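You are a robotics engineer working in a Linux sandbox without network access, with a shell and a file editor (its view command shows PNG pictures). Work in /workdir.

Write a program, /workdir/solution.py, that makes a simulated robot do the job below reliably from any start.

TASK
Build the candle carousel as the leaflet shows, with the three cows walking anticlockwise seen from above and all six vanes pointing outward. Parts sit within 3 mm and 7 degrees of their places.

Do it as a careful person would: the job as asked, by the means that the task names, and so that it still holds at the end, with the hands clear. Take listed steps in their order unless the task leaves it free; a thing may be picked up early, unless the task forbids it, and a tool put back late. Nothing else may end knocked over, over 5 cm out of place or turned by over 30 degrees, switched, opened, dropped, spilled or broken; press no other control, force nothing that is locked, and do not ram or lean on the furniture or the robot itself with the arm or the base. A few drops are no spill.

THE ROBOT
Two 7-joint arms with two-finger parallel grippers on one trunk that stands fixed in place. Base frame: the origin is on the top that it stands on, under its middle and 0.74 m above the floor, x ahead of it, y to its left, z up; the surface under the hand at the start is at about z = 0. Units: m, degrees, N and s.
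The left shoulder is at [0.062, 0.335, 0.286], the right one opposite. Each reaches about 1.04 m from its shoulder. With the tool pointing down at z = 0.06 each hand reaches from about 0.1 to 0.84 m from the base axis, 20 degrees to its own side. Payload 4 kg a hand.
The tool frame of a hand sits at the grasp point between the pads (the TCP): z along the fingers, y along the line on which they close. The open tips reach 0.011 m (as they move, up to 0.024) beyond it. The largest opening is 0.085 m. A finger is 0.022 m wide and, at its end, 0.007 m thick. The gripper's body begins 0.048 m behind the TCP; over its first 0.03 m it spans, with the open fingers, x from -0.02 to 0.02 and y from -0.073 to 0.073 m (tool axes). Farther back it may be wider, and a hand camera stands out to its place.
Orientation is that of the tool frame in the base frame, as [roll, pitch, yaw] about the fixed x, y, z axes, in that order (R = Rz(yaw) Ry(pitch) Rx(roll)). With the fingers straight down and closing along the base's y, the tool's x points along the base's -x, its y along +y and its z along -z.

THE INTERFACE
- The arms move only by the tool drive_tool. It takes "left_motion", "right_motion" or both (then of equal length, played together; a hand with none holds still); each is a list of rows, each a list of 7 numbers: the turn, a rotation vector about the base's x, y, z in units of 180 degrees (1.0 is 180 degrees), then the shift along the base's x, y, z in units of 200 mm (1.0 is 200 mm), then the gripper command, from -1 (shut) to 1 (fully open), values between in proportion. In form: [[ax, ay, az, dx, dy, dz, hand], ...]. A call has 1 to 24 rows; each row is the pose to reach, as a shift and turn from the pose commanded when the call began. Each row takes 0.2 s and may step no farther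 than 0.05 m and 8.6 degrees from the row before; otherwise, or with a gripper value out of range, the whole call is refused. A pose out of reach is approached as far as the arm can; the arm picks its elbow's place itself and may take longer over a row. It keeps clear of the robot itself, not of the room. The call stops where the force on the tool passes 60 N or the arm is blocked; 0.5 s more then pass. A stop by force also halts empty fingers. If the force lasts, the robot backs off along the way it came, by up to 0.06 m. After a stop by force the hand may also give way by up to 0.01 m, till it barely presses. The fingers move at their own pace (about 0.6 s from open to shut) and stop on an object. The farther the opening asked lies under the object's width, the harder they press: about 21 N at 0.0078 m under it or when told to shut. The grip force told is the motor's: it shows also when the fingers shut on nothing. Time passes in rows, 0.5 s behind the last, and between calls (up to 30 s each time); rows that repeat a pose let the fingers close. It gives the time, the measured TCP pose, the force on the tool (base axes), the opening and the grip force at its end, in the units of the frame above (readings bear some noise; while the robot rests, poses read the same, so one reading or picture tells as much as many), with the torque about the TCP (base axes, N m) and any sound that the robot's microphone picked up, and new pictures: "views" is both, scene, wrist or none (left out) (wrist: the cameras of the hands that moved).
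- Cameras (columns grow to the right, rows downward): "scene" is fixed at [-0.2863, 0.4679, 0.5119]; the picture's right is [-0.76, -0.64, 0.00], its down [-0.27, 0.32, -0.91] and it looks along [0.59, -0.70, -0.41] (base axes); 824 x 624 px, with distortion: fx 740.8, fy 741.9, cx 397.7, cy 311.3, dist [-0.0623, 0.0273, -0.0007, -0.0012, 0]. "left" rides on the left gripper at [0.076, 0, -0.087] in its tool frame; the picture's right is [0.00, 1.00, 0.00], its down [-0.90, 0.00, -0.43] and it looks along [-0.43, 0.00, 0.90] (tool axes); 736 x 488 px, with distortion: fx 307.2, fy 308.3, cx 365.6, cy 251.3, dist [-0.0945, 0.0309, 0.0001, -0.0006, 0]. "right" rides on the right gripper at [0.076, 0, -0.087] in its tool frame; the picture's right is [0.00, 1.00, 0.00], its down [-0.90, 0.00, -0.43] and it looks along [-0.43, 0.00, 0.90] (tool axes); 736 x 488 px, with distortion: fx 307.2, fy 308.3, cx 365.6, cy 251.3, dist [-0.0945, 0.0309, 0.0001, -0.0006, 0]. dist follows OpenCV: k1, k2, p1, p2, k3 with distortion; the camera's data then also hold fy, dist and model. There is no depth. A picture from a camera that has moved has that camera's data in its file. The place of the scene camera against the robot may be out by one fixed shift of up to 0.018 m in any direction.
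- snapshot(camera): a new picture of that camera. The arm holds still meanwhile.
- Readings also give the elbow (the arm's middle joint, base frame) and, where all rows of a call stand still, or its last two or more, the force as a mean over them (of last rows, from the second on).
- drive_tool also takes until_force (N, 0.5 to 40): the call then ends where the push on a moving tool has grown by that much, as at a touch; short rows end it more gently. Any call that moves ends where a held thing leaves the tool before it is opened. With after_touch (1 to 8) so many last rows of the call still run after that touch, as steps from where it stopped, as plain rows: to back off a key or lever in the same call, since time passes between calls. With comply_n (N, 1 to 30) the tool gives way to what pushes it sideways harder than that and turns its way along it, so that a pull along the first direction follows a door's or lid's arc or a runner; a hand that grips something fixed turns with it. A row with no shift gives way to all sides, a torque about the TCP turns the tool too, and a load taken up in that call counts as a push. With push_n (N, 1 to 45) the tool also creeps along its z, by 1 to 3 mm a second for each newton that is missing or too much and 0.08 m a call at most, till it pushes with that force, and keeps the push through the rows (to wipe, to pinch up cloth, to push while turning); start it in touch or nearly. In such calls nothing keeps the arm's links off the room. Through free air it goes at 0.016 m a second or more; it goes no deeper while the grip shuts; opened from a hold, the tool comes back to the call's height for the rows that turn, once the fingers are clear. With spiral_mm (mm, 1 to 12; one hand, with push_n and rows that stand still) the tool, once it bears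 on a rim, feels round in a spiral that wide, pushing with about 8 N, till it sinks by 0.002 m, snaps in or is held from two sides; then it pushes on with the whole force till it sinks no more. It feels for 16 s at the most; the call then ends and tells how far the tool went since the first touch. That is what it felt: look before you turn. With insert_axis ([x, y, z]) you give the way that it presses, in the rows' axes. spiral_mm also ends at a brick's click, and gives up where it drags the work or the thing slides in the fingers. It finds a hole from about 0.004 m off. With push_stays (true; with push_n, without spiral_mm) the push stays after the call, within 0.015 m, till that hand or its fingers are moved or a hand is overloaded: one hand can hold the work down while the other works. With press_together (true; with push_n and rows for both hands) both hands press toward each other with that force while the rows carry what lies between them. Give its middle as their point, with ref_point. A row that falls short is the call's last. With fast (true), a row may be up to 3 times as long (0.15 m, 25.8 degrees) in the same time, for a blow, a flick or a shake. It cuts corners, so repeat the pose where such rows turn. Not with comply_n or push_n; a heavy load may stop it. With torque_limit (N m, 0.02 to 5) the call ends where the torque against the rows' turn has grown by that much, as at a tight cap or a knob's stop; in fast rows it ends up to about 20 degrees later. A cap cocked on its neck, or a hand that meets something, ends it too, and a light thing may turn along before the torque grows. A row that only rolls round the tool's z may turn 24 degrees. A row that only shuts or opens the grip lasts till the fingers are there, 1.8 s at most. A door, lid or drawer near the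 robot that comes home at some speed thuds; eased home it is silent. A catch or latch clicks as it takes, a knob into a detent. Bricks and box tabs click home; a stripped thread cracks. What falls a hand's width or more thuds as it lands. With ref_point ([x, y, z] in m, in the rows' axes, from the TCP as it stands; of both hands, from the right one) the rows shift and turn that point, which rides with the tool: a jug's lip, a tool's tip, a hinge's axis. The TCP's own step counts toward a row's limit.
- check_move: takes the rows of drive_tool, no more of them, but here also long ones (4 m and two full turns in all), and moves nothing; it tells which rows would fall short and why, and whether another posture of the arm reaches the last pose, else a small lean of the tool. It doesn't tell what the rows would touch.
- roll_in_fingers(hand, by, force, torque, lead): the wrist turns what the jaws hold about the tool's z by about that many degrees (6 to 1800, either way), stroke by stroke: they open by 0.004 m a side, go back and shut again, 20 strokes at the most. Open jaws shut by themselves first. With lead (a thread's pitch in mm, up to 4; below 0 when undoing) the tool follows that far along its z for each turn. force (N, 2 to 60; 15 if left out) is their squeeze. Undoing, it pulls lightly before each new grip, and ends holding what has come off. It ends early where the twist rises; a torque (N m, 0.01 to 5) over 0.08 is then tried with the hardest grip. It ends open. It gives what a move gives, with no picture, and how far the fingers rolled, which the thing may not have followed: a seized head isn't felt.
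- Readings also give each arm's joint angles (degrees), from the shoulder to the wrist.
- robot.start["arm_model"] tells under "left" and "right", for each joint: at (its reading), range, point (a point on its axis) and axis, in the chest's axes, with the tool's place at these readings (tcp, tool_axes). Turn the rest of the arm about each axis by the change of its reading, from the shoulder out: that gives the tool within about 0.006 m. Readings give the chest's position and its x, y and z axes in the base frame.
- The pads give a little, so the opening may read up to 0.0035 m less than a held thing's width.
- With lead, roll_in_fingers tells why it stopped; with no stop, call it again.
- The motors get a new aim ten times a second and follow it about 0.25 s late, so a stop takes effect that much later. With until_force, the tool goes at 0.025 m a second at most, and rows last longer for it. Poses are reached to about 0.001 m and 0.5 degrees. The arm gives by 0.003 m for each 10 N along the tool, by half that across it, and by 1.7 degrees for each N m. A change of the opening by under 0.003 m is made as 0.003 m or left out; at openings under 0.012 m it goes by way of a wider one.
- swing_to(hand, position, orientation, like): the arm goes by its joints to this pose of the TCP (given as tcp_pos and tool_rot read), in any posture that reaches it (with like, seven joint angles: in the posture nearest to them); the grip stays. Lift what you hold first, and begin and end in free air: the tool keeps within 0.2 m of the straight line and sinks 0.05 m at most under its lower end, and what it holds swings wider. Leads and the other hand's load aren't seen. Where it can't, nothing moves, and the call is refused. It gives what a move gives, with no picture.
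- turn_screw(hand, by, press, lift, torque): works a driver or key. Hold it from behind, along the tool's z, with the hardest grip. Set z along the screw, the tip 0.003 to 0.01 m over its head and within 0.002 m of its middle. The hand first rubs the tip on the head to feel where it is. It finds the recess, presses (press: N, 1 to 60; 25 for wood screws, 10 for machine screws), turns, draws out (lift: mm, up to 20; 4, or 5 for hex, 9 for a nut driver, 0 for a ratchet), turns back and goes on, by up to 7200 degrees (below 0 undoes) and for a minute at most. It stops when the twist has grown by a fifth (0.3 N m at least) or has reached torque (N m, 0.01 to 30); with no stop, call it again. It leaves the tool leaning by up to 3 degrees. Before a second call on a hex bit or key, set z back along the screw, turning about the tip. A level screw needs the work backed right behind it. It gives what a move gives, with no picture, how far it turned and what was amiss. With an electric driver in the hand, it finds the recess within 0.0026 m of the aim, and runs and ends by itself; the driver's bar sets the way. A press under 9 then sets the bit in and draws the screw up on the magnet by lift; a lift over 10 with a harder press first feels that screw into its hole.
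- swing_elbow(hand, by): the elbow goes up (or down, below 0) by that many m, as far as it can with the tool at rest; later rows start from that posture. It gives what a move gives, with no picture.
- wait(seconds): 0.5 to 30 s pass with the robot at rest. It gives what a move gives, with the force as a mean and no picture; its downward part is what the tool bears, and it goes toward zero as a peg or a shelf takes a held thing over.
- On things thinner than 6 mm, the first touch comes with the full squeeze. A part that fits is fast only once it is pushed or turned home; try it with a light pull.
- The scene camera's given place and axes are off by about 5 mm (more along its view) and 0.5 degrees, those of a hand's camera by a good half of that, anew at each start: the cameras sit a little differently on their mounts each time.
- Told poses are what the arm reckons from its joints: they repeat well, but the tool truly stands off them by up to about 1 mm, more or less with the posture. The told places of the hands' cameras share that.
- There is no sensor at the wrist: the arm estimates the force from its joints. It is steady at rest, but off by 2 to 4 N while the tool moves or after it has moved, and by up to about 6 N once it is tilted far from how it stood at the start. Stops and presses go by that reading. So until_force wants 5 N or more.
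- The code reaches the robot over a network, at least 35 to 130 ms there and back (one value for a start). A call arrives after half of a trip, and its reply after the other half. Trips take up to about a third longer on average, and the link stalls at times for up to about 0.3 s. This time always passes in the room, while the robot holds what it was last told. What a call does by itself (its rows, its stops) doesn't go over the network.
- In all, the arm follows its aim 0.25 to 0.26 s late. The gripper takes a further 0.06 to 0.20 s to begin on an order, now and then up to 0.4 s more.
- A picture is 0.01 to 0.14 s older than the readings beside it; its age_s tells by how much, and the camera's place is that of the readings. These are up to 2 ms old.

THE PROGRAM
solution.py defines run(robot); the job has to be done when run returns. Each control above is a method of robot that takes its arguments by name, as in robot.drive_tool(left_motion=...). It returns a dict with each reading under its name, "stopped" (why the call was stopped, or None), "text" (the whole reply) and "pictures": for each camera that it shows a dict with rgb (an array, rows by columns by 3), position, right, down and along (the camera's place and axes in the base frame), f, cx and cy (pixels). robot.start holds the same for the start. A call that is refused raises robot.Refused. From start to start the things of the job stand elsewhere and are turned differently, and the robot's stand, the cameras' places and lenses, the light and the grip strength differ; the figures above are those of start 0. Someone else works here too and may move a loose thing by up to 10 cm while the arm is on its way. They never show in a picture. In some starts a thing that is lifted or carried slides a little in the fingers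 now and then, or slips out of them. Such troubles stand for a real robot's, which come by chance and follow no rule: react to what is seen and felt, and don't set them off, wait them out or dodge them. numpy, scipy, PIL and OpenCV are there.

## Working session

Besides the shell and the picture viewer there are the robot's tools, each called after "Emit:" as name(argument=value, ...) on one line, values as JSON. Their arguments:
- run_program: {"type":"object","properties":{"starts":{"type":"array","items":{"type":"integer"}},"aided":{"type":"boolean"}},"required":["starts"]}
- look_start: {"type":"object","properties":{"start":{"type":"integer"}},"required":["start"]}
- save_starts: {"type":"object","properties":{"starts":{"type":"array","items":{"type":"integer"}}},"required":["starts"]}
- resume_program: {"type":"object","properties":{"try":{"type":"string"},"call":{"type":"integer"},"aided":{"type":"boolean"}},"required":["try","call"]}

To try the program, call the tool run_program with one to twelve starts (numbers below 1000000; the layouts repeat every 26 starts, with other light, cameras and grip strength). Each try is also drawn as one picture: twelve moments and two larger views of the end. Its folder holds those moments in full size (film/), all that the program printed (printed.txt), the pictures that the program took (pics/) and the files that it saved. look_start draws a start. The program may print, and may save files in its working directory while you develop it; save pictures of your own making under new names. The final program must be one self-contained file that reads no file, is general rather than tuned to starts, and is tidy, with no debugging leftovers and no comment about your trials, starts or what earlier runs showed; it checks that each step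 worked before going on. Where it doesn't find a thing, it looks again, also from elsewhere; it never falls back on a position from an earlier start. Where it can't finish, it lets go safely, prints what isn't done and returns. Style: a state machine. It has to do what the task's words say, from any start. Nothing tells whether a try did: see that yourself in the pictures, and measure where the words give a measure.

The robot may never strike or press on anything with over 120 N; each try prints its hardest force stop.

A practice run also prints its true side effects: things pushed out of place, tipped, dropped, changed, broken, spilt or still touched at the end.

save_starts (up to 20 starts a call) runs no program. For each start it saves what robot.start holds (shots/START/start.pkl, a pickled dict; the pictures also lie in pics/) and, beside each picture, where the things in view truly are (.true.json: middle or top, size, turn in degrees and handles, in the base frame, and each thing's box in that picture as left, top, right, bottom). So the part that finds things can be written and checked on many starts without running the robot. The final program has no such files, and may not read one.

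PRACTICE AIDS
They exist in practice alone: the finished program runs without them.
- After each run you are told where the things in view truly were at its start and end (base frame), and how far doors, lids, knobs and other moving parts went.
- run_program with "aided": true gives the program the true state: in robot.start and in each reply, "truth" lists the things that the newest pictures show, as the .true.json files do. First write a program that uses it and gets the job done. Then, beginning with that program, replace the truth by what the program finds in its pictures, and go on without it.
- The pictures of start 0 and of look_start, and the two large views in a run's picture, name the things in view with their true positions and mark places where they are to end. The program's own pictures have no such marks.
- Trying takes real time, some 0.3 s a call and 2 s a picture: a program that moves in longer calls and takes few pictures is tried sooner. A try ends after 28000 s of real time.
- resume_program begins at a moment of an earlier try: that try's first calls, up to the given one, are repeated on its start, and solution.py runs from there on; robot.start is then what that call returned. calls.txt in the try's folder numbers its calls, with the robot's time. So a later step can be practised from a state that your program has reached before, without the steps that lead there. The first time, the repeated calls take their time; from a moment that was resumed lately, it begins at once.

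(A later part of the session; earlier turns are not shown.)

```bash
cd /workdir && cat src/e_vision.py src/f_colour.py
```

```text
# ------------------------------------------------------------------ pictures and edges

CANVAS = (792, 536)
CENTRE = np.array(CANVAS) / 2
GAMMA = 1.9


class Lens:
    """One hand camera: how to straighten its pictures, and how far off its told place it sits."""

    def __init__(self, picture):
        self.focal = float(picture["f"])
        given = np.array([[picture["f"], 0, picture["cx"]], [0, picture["fy"], picture["cy"]], [0, 0, 1.0]])
        wanted = np.array([[self.focal, 0, CENTRE[0]], [0, self.focal, CENTRE[1]], [0, 0, 1.0]])
        self.maps = cv2.initUndistortRectifyMap(given, np.array(picture["dist"], float), None, wanted, CANVAS, cv2.CV_32FC1)
        height, width = picture["rgb"].shape[:2]
        self.covered = (np.abs(self.maps[0] - width / 2) < width / 2 - 3) & (np.abs(self.maps[1] - height / 2) < height / 2 - 3)
        self.offset = np.eye(4)
        self.table_tone = np.zeros(3)


class View:
    """A straightened picture with the place it was taken from and the robot parts that block it."""

    def __init__(self, lens, picture, blocking):
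        self.lens = lens
        self.rgb = cv2.remap(np.ascontiguousarray(picture["rgb"]), *lens.maps, cv2.INTER_CUBIC, borderMode=cv2.BORDER_REPLICATE)
        self.told = frame(picture["along"], np.array(picture["right"], float), picture["position"])
        self.offset, self.tone_index = np.eye(4), None
        self.free = lens.covered.astype(np.uint8)
        corners = np.array(list(itertools.product((-1, 1), repeat=3)))
        for t, half, radius in zip(blocking.poses, blocking.halves, blocking.radii):
            self.paint(self.free, apply(t, corners * (half + radius)), 0)

    @property
    def pose(self):
        return self.told @ self.lens.offset @ self.offset

    def project(self, points):
        """Pixels and depths of points in the base frame."""
        seen = apply(inverse(self.pose), points)
        depth = np.maximum(seen[..., 2:], 1e-3)
        return seen[..., :2] * (self.lens.focal / depth) + CENTRE, seen[..., 2]

    def paint(self, image, points, value):
        """Fill the outline of a convex body."""
        pixels, depth = self.project(points)
        if (depth > 0.01).any():
            outline = cv2.convexHull(np.rint(8 * np.clip(pixels[depth > 0.01], -3000, 3000)).astype(np.int32))
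            cv2.fillConvexPoly(image, outline, value, shift=3)

    def faces(self, thing):
        """Whether some of a thing may be in the picture."""
        pixel, depth = self.project(apply(thing.place, thing.shape.middle))
        return depth > 0.04 and (np.abs(pixel - CENTRE) < CENTRE + thing.shape.radius * self.lens.focal / depth).all()

    def sees(self, pixels):
        return sample(self.free, pixels, cv2.INTER_NEAREST) > 0


def sample(image, pixels, how=cv2.INTER_LINEAR):
    """The picture's values at pixels of any array shape; zero outside it."""
    count = pixels[..., 0].size
    rows = np.zeros((-(-count // 256) or 1, 256, 2), "f4")
    rows.reshape(-1, 2)[:count] = pixels.reshape(-1, 2)
    return cv2.remap(image, rows, None, how).reshape(-1, *image.shape[2:])[:count].reshape(pixels.shape[:-1] + image.shape[2:])


class Edges:
    """Points on a thing's visible edges in one view, and the steps in brightness found across them."""

    def __init__(self, view, shape, place, others, reach, spacing=3.0):
        eye = view.pose[:3, 3]
        own_eye = apply(inverse(place), eye)
        pixel = norm(own_eye - shape.middle) / view.lens.focal
        edge, share = shape.outline(own_eye, pixel * max(spacing, shape.radius / pixel / 30))
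        a, b = shape.points[shape.edges[edge]].transpose(1, 0, 2)
        points = a + share[:, None] * (b - a)
        pixels, depth = view.project(apply(place, points))
        keep = np.flatnonzero(view.sees(pixels) & (depth > 0.03))
        keep = keep[~shape.hulls.hide(points[keep], own_eye, -0.05 * MM)]
        for other_shape, other_place in others:
            to_other = inverse(other_place) @ place
            middle = apply(inverse(to_other), other_shape.middle) - own_eye
            sight = points[keep] - own_eye
            share_of_way = np.clip(sight @ middle / (sight * sight).sum(1), 0, 1)
            near = np.flatnonzero(norm(sight * share_of_way[:, None] - middle) < other_shape.radius)
            if len(near):
                hidden = other_shape.hulls.hide(apply(to_other, points[keep[near]] + 1.5 * MM * unit(-sight[near])),
                                                apply(to_other, own_eye), 0.3 * MM)
                keep = np.delete(keep, near[hidden])
        self.edge, self.share, self.points, self.pixels = edge[keep], share[keep], points[keep], pixels[keep]
        along = unit(view.project(apply(place, self.points + MM * unit(b - a)[keep]))[0] - self.pixels)
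        self.normals = along[:, ::-1] * [1, -1]
        self.find_steps(view, along, reach)
        to_camera = inverse(view.pose) @ place
        seen = apply(to_camera, self.points)
        pull = np.column_stack([self.normals, -(self.normals * seen[:, :2]).sum(1) / seen[:, 2]]) * view.lens.focal / seen[:, 2:]
        self.by_camera = -np.hstack([np.cross(seen, pull), pull])
        pull = pull @ to_camera[:3, :3]
        self.by_thing = np.hstack([np.cross(self.points, pull), pull])

    def find_steps(self, view, along, reach):
        steps = np.arange(-reach - 2, reach + 2.1, 0.5)
        pixels = (self.pixels[:, None, None] + steps[:, None, None] * self.normals[:, None, None]
                  + np.array([-1.3, 0, 1.3])[:, None] * along[:, None, None])
        profile = sample(view.rgb, pixels).mean(2, dtype="f4") ** GAMMA
        size = norm(profile[:, 4:] + profile[:, 3:-1] - profile[:, 1:-3] - profile[:, :-4]) / 3
        before, peak, after = size[:, :-2], size[:, 1:-1], size[:, 2:]
        brightness = (profile[:, 3:-3].mean(2) + 30) ** (1 / GAMMA)
        contrast = peak / (GAMMA * brightness ** (GAMMA - 1)) / (1.6 + 0.02 * brightness)
        free = view.sees(pixels[:, 3:-3, 1])
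        self.strengths = ((peak > before) & (peak >= after) & free) * contrast ** 3 / (1 + contrast ** 3)
        self.offsets = steps[3:-3] + 0.25 * (before - after) / np.minimum(before + after - 2 * peak, -1e-6)

    def match(self, moved, blur):
        """Where the points are drawn to, and how firmly, if they have moved by so many pixels."""
        weights = self.strengths * np.exp(-0.5 * np.minimum(((self.offsets - moved[:, None]) / blur) ** 2, 50))
        total = weights.sum(1) + 1e-9
        return (weights * self.offsets).sum(1) / total, total / (total + 0.25)


class Belief:
    """How far a thing may be from a place: degrees about and metres along the given axes."""

    def __init__(self, place, turns, shifts, axes=None):
        self.place, self.axes = place, shift(place[:3, 3]) if axes is None else axes
        self.spread = np.r_[np.radians(turns) * np.ones(3), np.multiply(shifts, np.ones(3))]
        t = inverse(self.axes) @ place
        carry = np.block([[t[:3, :3], np.zeros((3, 3))], [np.cross(np.eye(3), t[:3, 3]) @ t[:3, :3], t[:3, :3]]])
        self.whiten = carry / self.spread[:, None]

    def miss(self, places):
        t = inverse(self.axes) @ places @ inverse(self.place) @ self.axes
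        return np.concatenate([rotation_vector(t), t[..., :3, 3]], -1) / self.spread

    def varied(self, places, spread, random):
        """The places, each moved at random along the axes as they ride with it."""
        axes = inverse(self.place) @ self.axes
        moves = twists(random.normal(size=(len(places), 6)) * np.minimum(spread, self.spread))
        level_axes = places @ axes
        level_axes[:, :3, :3] = self.axes[:3, :3]
        return level_axes @ moves @ np.linalg.inv(level_axes) @ places


POSTURE_ERROR = Belief(np.eye(4), 0.1, 0.6 * MM)
MOUNT_ERROR = Belief(np.eye(4), 0.4, 3 * MM)
ROUGH = ((8, 3.0), (5, 2.0), (3, 1.2), (2, 0.7), (2, 0.5))
FINE = ROUGH[2:]


def fit(things, beliefs, views, others=(), stages=FINE, loose_views=(), loose_lenses=False):
    """Move the things till their edges lie on those in the pictures; tells the share that found one."""
    lenses = list(dict.fromkeys(view.lens for view in views)) if loose_lenses else []
    cameras = list(loose_views) + lenses
    slots = {owner: slice(6 * i, 6 * i + 6) for i, owner in enumerate(list(things) + cameras)}
    for reach, blur in stages:
        base, lean = np.zeros((6 * len(slots),) * 2), np.zeros(6 * len(slots))
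        priors = [(thing, belief, thing.place) for thing, belief in zip(things, beliefs)]
        priors += [(camera, MOUNT_ERROR if camera in lenses else POSTURE_ERROR, camera.offset) for camera in cameras]
        for owner, belief, place in priors:
            base[slots[owner], slots[owner]] = belief.whiten.T @ belief.whiten
            lean[slots[owner]] = -belief.whiten.T @ belief.miss(place)
        found = []
        for thing, view in itertools.product(things, views):
            if view.faces(thing):
                edges = Edges(view, thing.shape, thing.place, [(t.shape, t.place) for t in (*things, *others) if t is not thing], reach)
                owners = [thing] + [camera for camera in (view, view.lens) if camera in slots]
                found.append((thing, edges, np.r_[tuple(slots[owner] for owner in owners)],
                              np.hstack([edges.by_thing] + [edges.by_camera] * (len(owners) - 1))))
        step = np.zeros(len(lean))
        for _ in range(4):
            normal, side = base.copy(), lean.copy()
            for _, edges, index, jacobian in found:
                wanted, weight = edges.match(jacobian @ step[index], blur)
                weighted = jacobian.T * (weight / (0.25 + blur ** 2))
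                normal[np.ix_(index, index)] += weighted @ jacobian
                side[index] += weighted @ wanted
            step = np.linalg.solve(normal, side)
        for thing in things:
            thing.place = thing.place @ twist(step[slots[thing]])
        for camera in cameras:
            camera.offset = camera.offset @ twist(step[slots[camera]])
    shares = []
    for thing in things:
        weights = np.concatenate([edges.match(jacobian @ step[index], 0.5)[1] for t, edges, index, jacobian in found if t is thing] + [[]])
        shares.append(weights.sum() / 0.8 / (len(weights) + 8))
    return shares


# ------------------------------------------------------------------ colours, and finding things by them

# Each paint as a few clouds of tones (see tones) relative to the table's: middle, and the root of the spread.
PAINTS = (
    (TOP, (-1.20, -0.100, 0.070), (0.600, 0.030, 0.070, -0.020, -0.024, 0.030)),
    (TOP, (-0.30, -0.068, 0.033), (0.200, 0.007, 0.032, -0.006, -0.009, 0.014)),
    (TOP, (-0.00, 0.004, -0.003), (0.158, 0.007, 0.024, -0.005, -0.006, 0.012)),
    (LIGHT, (-0.45, -0.411, 0.160), (0.300, 0.015, 0.053, -0.017, -0.012, 0.019)),
    (LIGHT, (0.16, -0.275, 0.092), (0.208, 0.032, 0.039, -0.015, -0.012, 0.014)),
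    (LIGHT, (0.41, -0.213, 0.051), (0.170, 0.011, 0.034, -0.015, -0.012, 0.018)),
    (DARK, (-1.04, -0.217, 0.298), (0.300, 0.016, 0.072, -0.006, -0.028, 0.026)),
    (DARK, (-0.43, -0.165, 0.242), (0.171, 0.026, 0.058, -0.020, -0.027, 0.019)),
    (DARK, (-0.21, -0.018, 0.144), (0.185, 0.045, 0.051, -0.038, -0.035, 0.019)),
    (BROWN, (-0.90, -0.321, 0.283), (0.242, 0.002, 0.048, -0.013, -0.008, 0.023)),
    (BROWN, (-0.23, -0.225, 0.197), (0.179, 0.030, 0.051, -0.017, -0.018, 0.014)),
    (RED, (-1.32, -0.112, 1.178), (0.329, 0.008, 0.078, 0.010, -0.043, 0.147)),
    (RED, (-0.30, 0.110, 0.666), (0.314, 0.035, 0.034, -0.157, -0.063, 0.094)),
    (HIDE, (-0.85, -0.348, 0.481), (0.395, 0.100, 0.082, -0.100, -0.056, 0.053)),
    (HIDE, (-0.34, -0.242, 0.399), (0.273, 0.095, 0.080, -0.059, -0.040, 0.023)),
    (GREEN, (-1.49, -0.394, -0.249), (0.391, -0.072, 0.129, -0.049, 0.047, 0.149)),
    (GREEN, (-0.54, -0.414, -0.419), (0.275, 0.037, 0.098, -0.003, 0.084, 0.079)),
    (WHITE, (-0.17, 0.001, 0.047), (0.191, 0.017, 0.040, -0.020, -0.007, 0.034)),
    (WHITE, (0.39, 0.100, -0.061), (0.258, 0.015, 0.024, -0.028, -0.006, 0.024)),
)
TONE_LOW, TONE_STEP, TONE_COUNT = np.array([-3, -1, -0.9], "f4"), np.array([0.1, 0.016, 0.016], "f4"), (42, 88, 160)


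def tones(rgb):
    """Lightness, blueness and redness on a logarithmic scale."""
    logs = np.log(np.asarray(rgb, "f4") + 6)
    return np.stack([logs[..., 1], logs[..., 2] - logs[..., 1], logs[..., 0] - logs[..., 1]], -1)


@functools.cache
def tone_table():
    """For each paint and tone, from -1 (surely not this paint) to 1 (surely it)."""
    grid = TONE_LOW + TONE_STEP * np.indices(TONE_COUNT, "f4").reshape(3, -1).T
    density = np.zeros((8, len(grid)), "f4")
    for paint, middle, numbers in PAINTS:
        root = np.zeros((3, 3), "f4")
        root[np.tril_indices(3)] = numbers
        off = (grid - np.array(middle, "f4")) @ np.linalg.inv(root).T
        density[paint] += (1 + (off * off).sum(1) / 8) ** -5.5 / np.linalg.det(root)
    return (2 * density / (density.sum(0) + 0.3) - 1).astype("f2")


def evidence(view, paints, known=(), low=(0, 0), high=CANVAS, above=1.0):
    """How far each pixel of a window speaks for each paint. Known things explain their own pixels,
    and those that reach over the given height may hide what is looked for."""
    window = slice(low[1], high[1]), slice(low[0], high[0])
    if view.tone_index is None:
        tone = tones(cv2.GaussianBlur(view.rgb.astype("f4"), (0, 0), 0.8)) - view.lens.table_tone.astype("f4")
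        cell = np.rint((tone - TONE_LOW) / TONE_STEP).astype(np.int32)
        view.tone_index = np.ravel_multi_index(cell.transpose(2, 0, 1), TONE_COUNT, mode="clip").astype(np.int32)
    maps = np.array([tone_table()[paint][view.tone_index[window]] for paint in paints], "f4")
    explained, hidden = np.zeros((2, *view.free.shape), np.uint8)
    for thing in known:
        if view.faces(thing):
            for paint, points in zip(thing.shape.colours, thing.shape.pieces):
                points = apply(thing.place, points)
                for mask, applies in ((explained, paint in paints), (hidden, points[:, 2].max() > above)):
                    if applies:
                        view.paint(mask, points, 1)
    explained = cv2.dilate(explained[window], np.ones((4, 4))) > 0
    maps = np.where(explained, np.minimum(maps, 0), maps)
    return np.where(hidden[window] > 0, np.maximum(maps, -0.25), maps) * view.free[window]


def table_tone(views):
    """The commonest tone in the middle of the work top, as one camera sees it."""
    points = np.stack(np.meshgrid(np.arange(0.08, 0.5, 0.006), np.arange(-0.35, 0.3, 0.006), [0.0]), -1).reshape(-1, 3)
    found = []
    for view in views:
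        pixels = view.project(points)[0]
        found.append(tones(sample(view.rgb, pixels[view.sees(pixels)])))
    found = np.vstack(found)
    tone = np.median(found, 0)
    for radius in (0.1, 0.06, 0.04, 0.03, 0.03, 0.03):
        tone = np.median(found[norm((found - tone) * [0.1, 1, 1]) < radius], 0)
    return tone


class Judge:
    """Scores places of a shape by how much of its paint it covers in some views, and how little else."""

    def __init__(self, shape, views, known, centre, reach):
        points, normals, self.areas, colours, self.shown = shape.patches
        self.middle, self.normals = shape.middle, normals.T.astype("f4")
        self.points = np.vstack([points.T, np.ones(len(points))]).astype("f4")
        paints, self.layers = np.unique(colours, return_inverse=True)
        self.windows = []
        for view in views:
            pixel, depth = view.project(centre)
            half = reach * view.lens.focal / max(depth - reach, 0.03) * (1 + 0.3 * norm(pixel - CENTRE) / view.lens.focal)
            low, high = (np.clip(pixel + sign * half, 0, CANVAS).astype(int) for sign in (-1, 1))
            if depth > 0.04 and (high - low).min() > 8:
                maps = np.pad(evidence(view, list(paints), known, low, high, centre[2] + 4 * MM), ((0, 0), (2, 2), (2, 2)))
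                lens = np.array([[view.lens.focal, 0, CENTRE[0] - low[0] + 2], [0, view.lens.focal, CENTRE[1] - low[1] + 2], [0, 0, 1]])
                self.windows.append((view.pose[:3, 3], lens @ inverse(view.pose)[:3], depth, maps, view.lens.focal))
        self.blurred = []

    def focus(self, blur):
        self.blurred = [np.vstack([cv2.GaussianBlur(layer, (0, 0), max(blur * focal / depth, 0.5)) for layer in maps])
                        for _, _, depth, maps, focal in self.windows]

    def __call__(self, places):
        """The area in square metres that fits less the area that does not, and the area that is in sight."""
        score, sighted = np.zeros((2, len(places)))
        for (eye, projection, depth, maps, _), image in zip(self.windows, self.blurred):
            sight = unit(np.einsum("nji,nj->ni", places[:, :3, :3], eye - places[:, :3, 3]) - self.middle)
            weights = np.maximum(sight.astype("f4") @ self.normals, 0) * self.shown[np.rint(3 * sight + 3).astype(int) @ [49, 7, 1]]
            u, v, w = ((projection @ places).transpose(1, 0, 2).reshape(-1, 4).astype("f4") @ self.points).reshape(3, len(places), -1)
            w = 1 / np.maximum(w, 0.02)
            rows = np.clip(v * w, 0, maps.shape[1] - 1) + (self.layers * maps.shape[1]).astype("f4")
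            found = cv2.remap(image, u * w, rows, cv2.INTER_LINEAR)
            weights *= w * w
            score += (weights * found) @ self.areas * depth ** 2
            sighted += (weights * (np.abs(found) > 0.02)) @ self.areas * depth ** 2
        return score, sighted


def distinct(kind, places, count, apart=0.004):
    """The first places that differ from those before them."""
    marks = kind.shape.middle + kind.shape.radius * 0.6 * np.array([Z, -Z, X, Y][:4 if kind.symmetry == 1 else 2])
    spots = np.einsum("nij,kj->nki", places[:, :3, :3], marks) + places[:, None, :3, 3]
    chosen, free = [], np.ones(len(places), bool)
    while free.any() and len(chosen) < count:
        chosen.append(np.argmax(free))
        free &= norm(spots - spots[chosen[-1]]).max(1) > apart
    return chosen


def search(kind, belief, judge, tries):
    """The places that the colours speak for most, found by narrowing down a random crowd."""
    random = np.random.default_rng(1)
    points = kind.shape.points[ConvexHull(kind.shape.points).vertices]

    def rated(places):
        places[:, 2, 3] -= np.minimum((places[:, 2, :3] @ points.T).min(1) + places[:, 2, 3] + MM, 0)
        return judge(places)[0] - 2e-6 * len(judge.windows) * (belief.miss(places) ** 2).sum(1)

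    places = belief.varied(np.tile(belief.place, (tries, 1, 1)), 9, random)
    places[0] = belief.place
    for share, children, step in ((1 / 12, 8, 4), (1 / 24, 10, 3), (1 / 50, 14, 2.2), (1 / 100, 20, 1.6), (0, 30, 1.1), (0, 30, 0.7), (0, 30, 0.5)):
        judge.focus(step * 0.6 * MM)
        places = places[np.argsort(-rated(places))[:tries // 4]]
        places = places[distinct(kind, places, max(round(tries * share), 4), 0.005)]
        spread = np.repeat([step * MM / (0.45 * kind.shape.radius), step * MM], 3)
        for _ in range(2):
            brood = belief.varied(np.repeat(places, children, 0), spread * 0.8, random)
            brood[::children] = places
            best = rated(brood).reshape(-1, children).argmax(1)
            places = brood[best + children * np.arange(len(places))]
    scores = rated(places)
    order = np.argsort(-scores)
    return places[order][scores[order] >= scores.max() - 0.2 * abs(scores.max())]


def recognise(kind, belief, views, known, tries=600):
    """The thing at its best place within the belief, with how well its colours and its edges fit there.
    With no tries, only the edges draw it from the believed place."""
    centre = apply(belief.place, kind.shape.middle)
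    judge = Judge(kind.shape, views, known, centre, kind.shape.radius + 2.5 * belief.spread[3:].max() + 0.005)
    if not judge.windows:
        return None
    judge.focus(0.3 * MM)
    options, places = [], list(search(kind, belief, judge, tries)) if tries else [belief.place]
    if belief.spread[:3].min() > 0.6:
        places += [place @ twin for place in places[:2] for twin in kind.twins]
    for place in places:
        thing = Thing(kind, place)
        near = Belief(place, 6, 3 * MM, shift(thing.middle)) if belief.spread[:3].max() > 0.6 else belief
        thing.support = fit([thing], [near], views, known, ROUGH[1:])[0]
        (score,), (sighted,) = judge(thing.place[None])
        thing.score, thing.cover = score, score / (sighted + 2e-5)
        options.append(thing)
    most = max([abs(thing.score) for thing in options] + [1e-9])
    return max(options, key=lambda thing: 0.6 * thing.score / most + thing.support)
```

```bash
cd /workdir && cat src/i_scene.py src/j_grasps.py src/k_hand.py
```

```text
# ------------------------------------------------------------------ the leaflet's steps, and what is known of the work top

class Seat:
    """Where a part belongs on the part that carries it, how far it slides in to get there, and the
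    outermost point of it that has to meet a hole or a peg."""

    def __init__(self, kind, parent, offset, depth, corner):
        self.kind, self.parent, self.offset, self.depth = kind, parent, offset, depth * MM
        self.corners = MM * np.array(corner) * [[1, 1, 1], [-1, -1, 1]]


PLATTER_HEIGHT, HUB_HEIGHT = 23.6, 130
STEPS = ([Seat(PLATTER, BASE, upright(PLATTER_HEIGHT * MM * Z, 30), 12, (0, 0, -16))],
         [Seat(COW, PLATTER, turn(Z, a) @ upright(MM * np.array([SLOT_RADIUS, 0, PLATTER_TOP]), 90), 9, (7, 0, -9)) for a in (0, 120, 240)],
         [Seat(PILLAR, BASE, shift(MM * np.array([r, 0, BASE_TOP])), 11, (0, 0, -11)) for r in (SOCKET_RADIUS, -SOCKET_RADIUS)],
         [Seat(CANDLE, BASE, shift(MM * np.array([0, r, BASE_TOP])), 12, (0, 0, -12)) for r in (SOCKET_RADIUS, -SOCKET_RADIUS)],
         [Seat(CROSSBAR, BASE, shift((BASE_TOP + PILLAR_SHOULDER) * MM * Z), 11, (SOCKET_RADIUS, 0, 0))],
         [Seat(HUB, PLATTER, upright(HUB_HEIGHT * MM * Z, -30), 12, (0, 0, 0))],
         [Seat(VANE, HUB, turn(Z, a) @ shift(MM * np.array([VANE_RADIUS, 0, HUB_TOP])), 8.6, (3, 3, -8.6)) for a in range(0, 360, 60)])
PARTS = {step[0].kind: len(step) for step in STEPS}
SEARCH_ORDER = (BASE, RACK, CANDLE_TRAY, PILLAR_TRAY, PLATTER, PILLAR, HUB, CANDLE, CROSSBAR, FRAME, STAND, COW, VANE)
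SITE = disc(0.081, (BASE_TOP + 1) * MM, 0.2)


def same_places(kind):
    """The turns of a part after which it sits in its seat just as well."""
    count = {PLATTER: 6}.get(kind, kind.symmetry or 12)
    middle = {PILLAR: PILLAR_SHOULDER / 2, CROSSBAR: 6}.get(kind)
    flips = [np.eye(4)] + ([about(middle * MM * Z, turn(X, 180))] if middle else [])
    return [turn(Z, 360 * k / count) @ flip for flip in flips for k in range(count)]


class Scene:
    def __init__(self):
        self.things, self.built, self.wall = [], {}, -0.44

    def of(self, kind):
        return [thing for thing in self.things if thing.kind is kind]

    def others(self, *without):
        return [thing for thing in self.things if thing not in without]

    def loose(self):
        return [thing for thing in self.things if thing.kind in PARTS and thing not in self.built.values()]

    def open_seats(self):
        """The empty seats of the first step that is not done."""
        return next(filter(None, ([seat for seat in step if seat not in self.built] for step in STEPS)), [])

    def parent(self, seat):
        return self.of(seat.parent)[0]

    def goal(self, seat):
        return self.parent(seat).place @ seat.offset

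    def mouths(self, seat):
        """The places on its way in at which a part meets a hole or a peg. The crossbar first meets the spindle."""
        goal = self.goal(seat)
        spindle = [pose(goal[:3, :3], apply(self.of(PLATTER)[0].place, SPINDLE_TOP * MM * Z))] if seat.kind is CROSSBAR else []
        return spindle + [goal @ shift(seat.depth * Z)]

    def sits(self, part, seat):
        """Whether a part is home in a seat. Those that can spin there may be turned anyhow."""
        goals = [self.goal(seat) @ same for same in same_places(seat.kind)]
        off = part.middle - apply(goals[0], part.shape.middle)
        spins = part.kind in (PLATTER, HUB, PILLAR, CANDLE)
        angle = min(angle_between(goal[:3, 2], part.place[:3, 2]) if spins else difference(goal, part.place)[1] for goal in goals)
        return part.kind is seat.kind and abs(off[2]) < 2 * MM and norm(off) < 3.5 * MM and angle < 6

    def carry_along(self, thing, old_place, *without):
        """A thing has been found moved: so has all that is built on it."""
        for seat, child in self.built.items():
            if seat.parent is thing.kind and child not in without:
                before, child.place = child.place, thing.place @ inverse(old_place) @ child.place
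                self.carry_along(child, before)

    def on_site(self):
        """The loose parts that lie where the carousel is to stand."""
        site = SITE.at(self.of(BASE)[0].place)
        return [part for part in self.loose() if clearance(part.kind.solids, part.place, site)[0] < 0]

    def lying_on(self, part):
        lifted = [shift(height * Z) @ part.place for height in np.arange(0.006, 0.04, 0.004)]
        return [other for other in self.loose() if other is not part and other.middle[2] > part.place[2, 3] - 0.03
                and clearance(part.kind.solids, lifted, other.solids()).min() < -1.5 * MM]

    def room(self):
        """What stands round the work top: the robot's trunk, the walls, and the bounds of what has been seen."""
        back = min([thing.place[0, 3] for thing in self.of(LEAFLET)] + [0.51]) + 0.165
        return join([TRUNK, block((-1, self.wall - 0.2, 0), (1, self.wall, 2)), block((back, -1, 0), (1, 1, 2)),
                     block((-1, 0.66, 0), (1, 1, 2)), block((-1, -1, 0), (-0.32, 1, 2)), block((-1, -1, 1.05), (1, 1, 2))])

    def solids(self, *without):
        return join([TABLE, self.room()] + [thing.solids() for thing in self.others(*without)])

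    def find_room(self, views):
        """Learn how the cameras see and sit, and where the fixed things stand."""
        for lens in {view.lens for view in views}:
            lens.table_tone = table_tone([view for view in views if view.lens is lens])
        for stages in (CALIBRATION, CALIBRATION[1:]):
            marks = []
            for kind in (BASE, RACK, CANDLE_TRAY):
                marks.append(find_flat(kind, views, marks))
            calibrate(marks, views, marks, stages)
        self.wall, self.things = find_wall(views), find_leaflets(views)
        self.things.append(find_flat(PANE_RACK, views, self.things + marks[:2]))

    def still_there(self, thing, views):
        """Whether the pictures show a thing about where it was; its place is brought up to date."""
        others, before, built = self.others(thing), thing.place, thing in self.built.values()
        if thing.kind not in PARTS:
            there = fit([thing], [standing(thing.place, 2, 2 * MM)], views, others, ROUGH)[0] > 0.4
        else:
            if built and thing.kind in (PLATTER, HUB):
                find_turn(thing, views, [other for other in others if other.kind not in (COW, VANE)])
            found = recognise(thing.kind, Belief(thing.place, 2, MM, shift(thing.middle)), nearest_views(views, thing.middle, 8), others, 0)
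            there = (not found or found.cover > -0.1) if built else merit(found) > -0.15 and found.support > 0.5
            thing.place, thing.support = (found.place, found.support) if found and found.support > 0.5 else (before, 0)
        self.carry_along(thing, before)
        return there

    def take_stock(self, views):
        """Keep what is still in its place, look for the rest, and note which parts are built in."""
        for thing in [thing for kind in SEARCH_ORDER for thing in self.of(kind)]:
            if not self.still_there(thing, views):
                self.things.remove(thing)
        kept = len(self.things)
        for kind in SEARCH_ORDER:
            while len(self.of(kind)) < PARTS.get(kind, 1):
                thing = self.find(kind, views)
                if not thing:
                    break
                self.things.append(thing)
        for k, thing in list(enumerate(self.things))[kept:]:
            if thing.kind in (COW, VANE) and merit(thing) < 0.3:
                again = recognise(thing.kind, anyhow(thing.kind, thing.middle, 0.008), nearest_views(views, thing.middle, 6), self.others(thing), 6000)
                self.things[k] = max(thing, again, key=merit)
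        if not self.built:
            calibrate([thing for thing in self.things if thing.support > 0.6 and thing.kind is not PANE_RACK], views, self.things, FINE[:1])
        self.built = {}
        for seat in itertools.chain(*STEPS):
            if seat.parent is BASE or any(built.kind is seat.parent for built in self.built):
                self.built.update((seat, part) for part in self.of(seat.kind) if self.sits(part, seat))

    def find(self, kind, views):
        if kind not in PARTS:
            return find_flat(kind, views, self.things)
        for seat in itertools.chain(*STEPS):
            if seat.kind is kind and self.built and self.of(seat.parent) and not any(self.sits(part, seat) for part in self.of(kind)):
                seated = Thing(kind, self.goal(seat))
                if self.still_there(seated, views):
                    return seated
        lying = find_flat(kind, views, self.things) if kind is CROSSBAR else None
        return lying if convincing(lying) else max(lying, find_loose(kind, views, self.things), key=merit)


# ------------------------------------------------------------------ ways to hold a part

STAND_OFF = 0.05
ROUND = range(0, 360, 15)


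def patch(x, y, z):
    """Points spread over a face or line; each coordinate is a number or a range in millimetres."""
    spans = [np.linspace(*span, 5) if np.ndim(span) else [span] for span in (x, y, z)]
    return MM * np.array(list(itertools.product(*spans)), float)


def pinch(one, other, closing, back, pitches=ROUND, turns=(0,), final=False, cost=0.0, depths=(-2, 0.5, 3, 6, 10), sides=(-9, -5, 0, 5, 9)):
    """Grasps in which the pads close along an axis on two faces. The hand stands toward back, pitched about
    that axis; the point between the faces lies so many millimetres deep and aside on the pads."""
    middle, width = (one.mean(0) + other.mean(0)) / 2, round(abs((one.mean(0) - other.mean(0)) @ closing), 4)
    tip, grasps = tip_reach(width), []
    for pitch, sign, depth, side in itertools.product(pitches, (1, -1), depths, sides):
        z = -apply(turn(closing, pitch), back)
        tool = frame(z, sign * np.cross(closing, z), middle) @ shift((side * MM, 0, depth * MM - tip))
        held = min(np.minimum(tip - seen[:, 2], 0.011 - np.abs(seen[:, 0])).max() for seen in (apply(inverse(tool), face) for face in (one, other)))
        if held > 2.4 * MM:
            grasps += [(turn(Z, degrees) @ tool, width, cost + 200 * max(0.007 - held, 0) + 0.03 * abs(side), final) for degrees in turns]
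    return grasps


def across(axis, half, x, y, z):
    """Two faces that lie so far to either side of a patch."""
    return patch(x, y, z) + half * MM * axis, patch(x, y, z) - half * MM * axis, axis


HALF, SLOPES = range(0, 180, 15), (-135, -120, -90, -60, -45, 45, 60, 90, 120, 135)
FAMILIES = {
    PLATTER: [pinch(*across(Y, 4, 0, 0, (106, 130)), Z, [0], HALF, True, 0, [18], [0]),
              pinch(*across(Y, 4, 0, 0, (90, 120)), Z, [-60, -40, -20, 20, 40, 60], HALF[::2], True, 0.5, [5, 12], [0]),
              pinch(*across(Y, 4, 0, 0, (40, 60)), Z, [-90, -60, 60, 90], HALF[::2], False, 1, [8], [0])],
    COW: [pinch(patch(23.4, (-4, 4), 22.7), patch(-18.7, (-4, 4), (19, 24)), X, Z, final=True),
          pinch(*across(Y, 6, (-14, 6), 0, (15, 25)), Z, final=True, cost=0.2, depths=(3, 8, 12), sides=(-5, 0, 5)),
          pinch(patch(14.2, (-5, 5), 1.4), patch(-20.8, (-5, 5), 1.4), X, Z, cost=0.6, sides=(-7, 0, 7)),
          pinch(*across(Y, 6.9, (-14, 8), 0, 1.4), -Z, range(-60, 61, 15), cost=0.8, depths=(3, 6), sides=[0]),
          pinch(patch((-5, 5), (-2, 2), 28), patch((-5, 5), (-2, 2), -9), Z, Y, cost=0.8, depths=(3, 6), sides=[0])],
    PILLAR: [pinch(*across(Y, 9, 0, 0, (98, 112)), Z, range(-20, 21, 10), HALF, True, 0, [10], [0]),
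             pinch(*across(Y, 7, 0, 0, (45, 70)), Z, SLOPES, HALF[::2], True, 0.5, (0.5, 4, 8), (-5, 0, 5))],
    CANDLE: [pinch(*across(Y, 7, 0, 0, (28, 48)), Z, range(-30, 31, 15), HALF, True, 0, [12], [0]),
             pinch(*across(Y, 7, 0, 0, (22, 46)), Z, SLOPES, HALF[::2], True, 0.5, (0.5, 4, 8), (-5, 0, 5))],
    CROSSBAR: [pinch(*across(Y, 12, (x - 9, x + 9), 0, (2, 10)), Z, final=True, cost=abs(x) / 60, depths=(0.5, 3.5), sides=[0])
               for x in (-40, -20, 0, 20, 40)]
    + [pinch(*across(Z, 6, (x - 9, x + 9), (-9, 9), 6), Y, cost=1, depths=(-2, 6), sides=[0]) for x in (-30, 30)],
    HUB: [pinch(*across(X, 27, 0, (-9, 9), (3, 22)), Z, turns=(0, 60, 120), final=True, depths=(-2, 2, 7), sides=(-5, 0, 5)),
          pinch(*across(Z, 12.5, (-20, 20), (-20, 20), 12.5), X, ROUND[::2], cost=1, depths=(-10, 0), sides=[0])],
    VANE: [pinch(*across(Y, 4.8, (-3, 19), 0, (1.5, 11)), Z, final=True, depths=(0.5, 3, 5), sides=(-6, -3, 0, 3, 6)),
           pinch(apply(BLADE, patch(71.8, (-9, 9), 0)), patch(-4.9, (-3.5, 3.5), (2, 11)), X, Z, cost=0.3),
           pinch(patch((-2, 2), (-2, 2), 12.4), patch((-2, 2), (-2, 2), -8.6), Z, Y, cost=0.6, depths=(2, 4), sides=(-5, 0, 5)),
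           pinch(*across(Z, 6.2, (8, 24), (-4, 4), 6.2), Y, cost=0.6, depths=(0.5, 3), sides=(-2, 0)),
           pinch(*across(X, 3, 0, (-2, 2), (-7.5, -2)), Z, cost=1, depths=(0.5, 3), sides=(-8, -4, 0, 4, 8)),
           pinch(*(apply(BLADE, patch((46, 64), (-12, 12), z)) for z in (1, -1)), BLADE[:3, 2], BLADE[:3, 1],
                 cost=0.8, depths=(-6, 0, 6), sides=[0])]}


class Grasps:
    """Ways to hold a part: tool poses in its frame, the widths held and opened to, and which can build it in."""

    def __init__(self, *columns):
        self.columns = self.tools, self.widths, self.openings, self.costs, self.final = [np.asarray(column) for column in columns]

    def __getitem__(self, chosen):
        return Grasps(*(column[np.atleast_1d(chosen)] for column in self.columns))

    def __len__(self):
        return len(self.costs)

    def __add__(self, other):
        return Grasps(*map(np.concatenate, zip(self.columns, other.columns)))

    def best(self, costs, each, most=1000):
        """The indices of the cheapest grasps, with only so many from each direction."""
        ways = np.column_stack([self.tools[:, :3, 1:3].reshape(-1, 6).round(2), 10 * self.widths]) + 0.0
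        ways, counts, chosen = np.unique(ways, axis=0, return_inverse=True)[1].ravel(), collections.Counter(), []
        for i in np.argsort(costs, kind="stable")[:np.isfinite(costs).sum()]:
            counts[ways[i]] += 1
            if counts[ways[i]] <= each:
                chosen.append(i)
        return np.array(chosen[:most], int)

    def gaps(self, place, world, openings, steps):
        """The least gap of the hand to the world, at these steps along the tool."""
        gaps = np.full(len(self), 0.012)
        for opening, step in itertools.product(np.unique(openings), steps):
            which = np.flatnonzero((openings == opening) & (gaps > -0.002))
            gaps[which] = np.minimum(gaps[which], clearance(hand_solids(opening), place @ self.tools[which] @ shift(step * Z), world, 0.012))
        return gaps

    def room(self, place, world):
        """The least gap of the hand while it comes, shuts and lifts, or the other way round."""
        return np.min([self.gaps(place, world, self.openings, [0, -0.02, -STAND_OFF]), self.gaps(place, world, self.widths, [0]),
                       self.gaps(shift(0.025 * Z) @ place, world, self.widths, [0])], 0)

    def strain(self, place, world, most_lean=70):
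        """What speaks against holding a part so at a place: nearness to other things, and lean."""
        lean = np.degrees(np.arccos(np.clip(-(place @ self.tools)[:, 2, 2], -1, 1)))
        strain, good = np.full(len(self), np.inf), lean < most_lean
        gaps = self[good].room(place, world)
        strain[good] = np.where(gaps > 0.8 * MM, 0.002 / np.maximum(gaps, 0.5 * MM) + (lean[good] / 50) ** 2, np.inf)
        return strain

    def passing(self, takers):
        """What speaks against passing the part from each of these grasps to each of the takers."""
        strain = np.full((len(self), len(takers)), np.inf)
        for i, (tool, opening) in enumerate(zip(self.tools, self.openings)):
            apart = np.degrees(np.arccos(np.clip(takers.tools[:, :3, 2] @ tool[:3, 2], -1, 1)))
            good = np.flatnonzero(apart > 65)
            giver = join([hand_solids(self.widths[i]), hand_solids(opening), finger_solids(opening).at(shift(-0.02 * Z))]).at(tool)
            gaps = np.minimum(takers[good].gaps(np.eye(4), giver, takers.openings[good], [0, -0.02, -STAND_OFF]),
                              takers[good].gaps(np.eye(4), giver, takers.widths[good], [0]))
            strain[i, good] = np.where(gaps > 3.5 * MM, 0.008 / np.maximum(gaps, MM) + ((apart[good] - 100) / 80) ** 2, np.inf)
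        return strain


@functools.cache
def grasps_of(kind):
    grasps = Grasps(*zip(*[(tool, width, min(width + 2 * spare, OPEN), cost + extra, final)
                           for family in FAMILIES[kind] for tool, width, cost, final in family
                           for spare, extra in ((0.007, 0), (0.003, 0.5)) if not extra or width < 0.075]))
    return grasps[(grasps.gaps(np.eye(4), kind.solids, grasps.widths + 1.7 * MM, [0]) > 0)
                  & (grasps.gaps(np.eye(4), kind.solids, grasps.openings, [0.003, -0.015, -0.03]) > MM)]


# ------------------------------------------------------------------ an arm with its camera and what it holds

PARKED = {"left": (-10, -18, 0, 80, 0, 105), "right": (-25, -20, -25, 76, 0, 105)}
CLEAR = 0.018


def way_out(tool, direction, hand, world, least):
    """The nearest pose in a direction, at least so far off, at which the hand is well clear of the world."""
    poses = np.array([shift(step * direction) @ tool for step in np.arange(least, 0.2, 0.01)])
    gaps = clearance(hand, poses, world, CLEAR)
    blocked = np.flatnonzero(gaps < min(gaps[0], MM) - 1e-4)
    return poses[gaps[:blocked[0] if len(blocked) else None].argmax()]


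class Hand(Arm):
    def __init__(self, link, side, scene):
        super().__init__(link, side)
        self.scene, self.lens = scene, Lens(link.reading["pictures"][side])
        self.other = self.part = self.grasp = None

    def surroundings(self):
        return self.scene.solids(self.part, self.other.part) + self.other.solids().grown(0.01)

    def parked(self):
        return np.r_[np.radians(PARKED[self.side]), np.clip(self.joints[6], -2.5, 2.5)]

    def go(self, q, *unseen):
        if difference(self.kin.tool_at(q), self.tool)[0] > 0.01 or np.abs(q - self.joints).max() > 0.2:
            self.travel(q, join([self.surroundings(), *unseen]))

    def bring(self, q, opening, *unseen):
        """Take the empty hand somewhere, with the fingers no wider on the way than they have to be."""
        if opening < self.opening:
            self.set_fingers(opening)
        self.go(q, *unseen)
        if opening > self.opening:
            self.set_fingers(opening)

    def park(self, *unseen):
        self.go(self.parked(), *unseen)

    def moved(self):
        if self.part:
            self.part.place = self.tool @ inverse(self.grasp.tools[0])
            if not self.has(self.grasp):
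                name, self.grasp.widths[0] = self.part.kind.name, self.width
                if self.width < MM:
                    self.forget()
                raise Trouble(f"the {name} slipped in the {self.side} hand")

    def has(self, grasp):
        return abs(self.width - grasp.widths[0]) < 4 * MM

    def hold(self, part, grasp):
        """Note how the part sits in the fingers now."""
        self.part, self.grasp = part, Grasps([inverse(part.place) @ self.tool], *map(np.copy, grasp.columns[1:]))
        self.load = part.kind.solids.at(inverse(self.grasp.tools[0]))

    def forget(self):
        self.part, self.grasp, self.load = None, None, Solids()

    def shut(self, grasp):
        self.set_fingers(0)
        if not self.has(grasp):
            raise Trouble(f"the {self.side} hand shut to {self.width / MM:.0f} mm instead of {grasp.widths[0] / MM:.0f}")

    def let_go(self):
        opening = max(self.grasp.openings[0], self.width + 4 * MM)
        self.forget()
        self.set_fingers(opening)

    def reach(self, target, pace=0.005):
        """Move straight, feeling for anything in the way."""
        if self.slide(target, pace, until_force=8):
            raise Trouble(f"the {self.side} hand met something")

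    def hop(self, target):
        """Go to a pose that is very near by way of one above it, since the joints stick over short ways."""
        if self.drive([shift(2.5 * MM * Z) @ target] * 2 + [target]):
            raise Trouble(f"the {self.side} hand was stopped")

    def lower(self, most, firm):
        """Go down in small steps till something bears the hand so firmly; tells whether anything did."""
        free, start = self.read("wrist_force")[2], self.aim
        for depth in np.arange(1.5 * MM, most + 1.5 * MM, 1.5 * MM):
            if self.drive([shift(-depth * Z) @ start]):
                raise Trouble(f"the {self.side} hand was stopped")
            if self.read("wrist_force")[2] - free > firm:
                return True
        return False

    def leave(self, direction, least):
        """Move straight till the hand is well clear of everything."""
        if self.slide(way_out(self.aim, direction, self.hand(), self.surroundings(), least), 0.012):
            raise Trouble(f"the {self.side} hand was stopped as it left")

    def back_off(self):
        self.leave(-self.tool[:3, 2], STAND_OFF)

    def put_down(self):
        """Set what is held on whatever is under it."""
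        self.slide(shift(-self.tool[2, 3] * Z) @ self.aim, 0.003, until_force=6)
        self.let_go()

    def look(self):
        picture = self.link.call("snapshot", camera=self.side)["pictures"][self.side]
        own = (finger_solids(self.width).grown(MM) + PALM.only([1])).at(self.tool)
        return View(self.lens, picture, own + self.other.solids(hand=hand_solids(self.other.width).grown(MM)))
```

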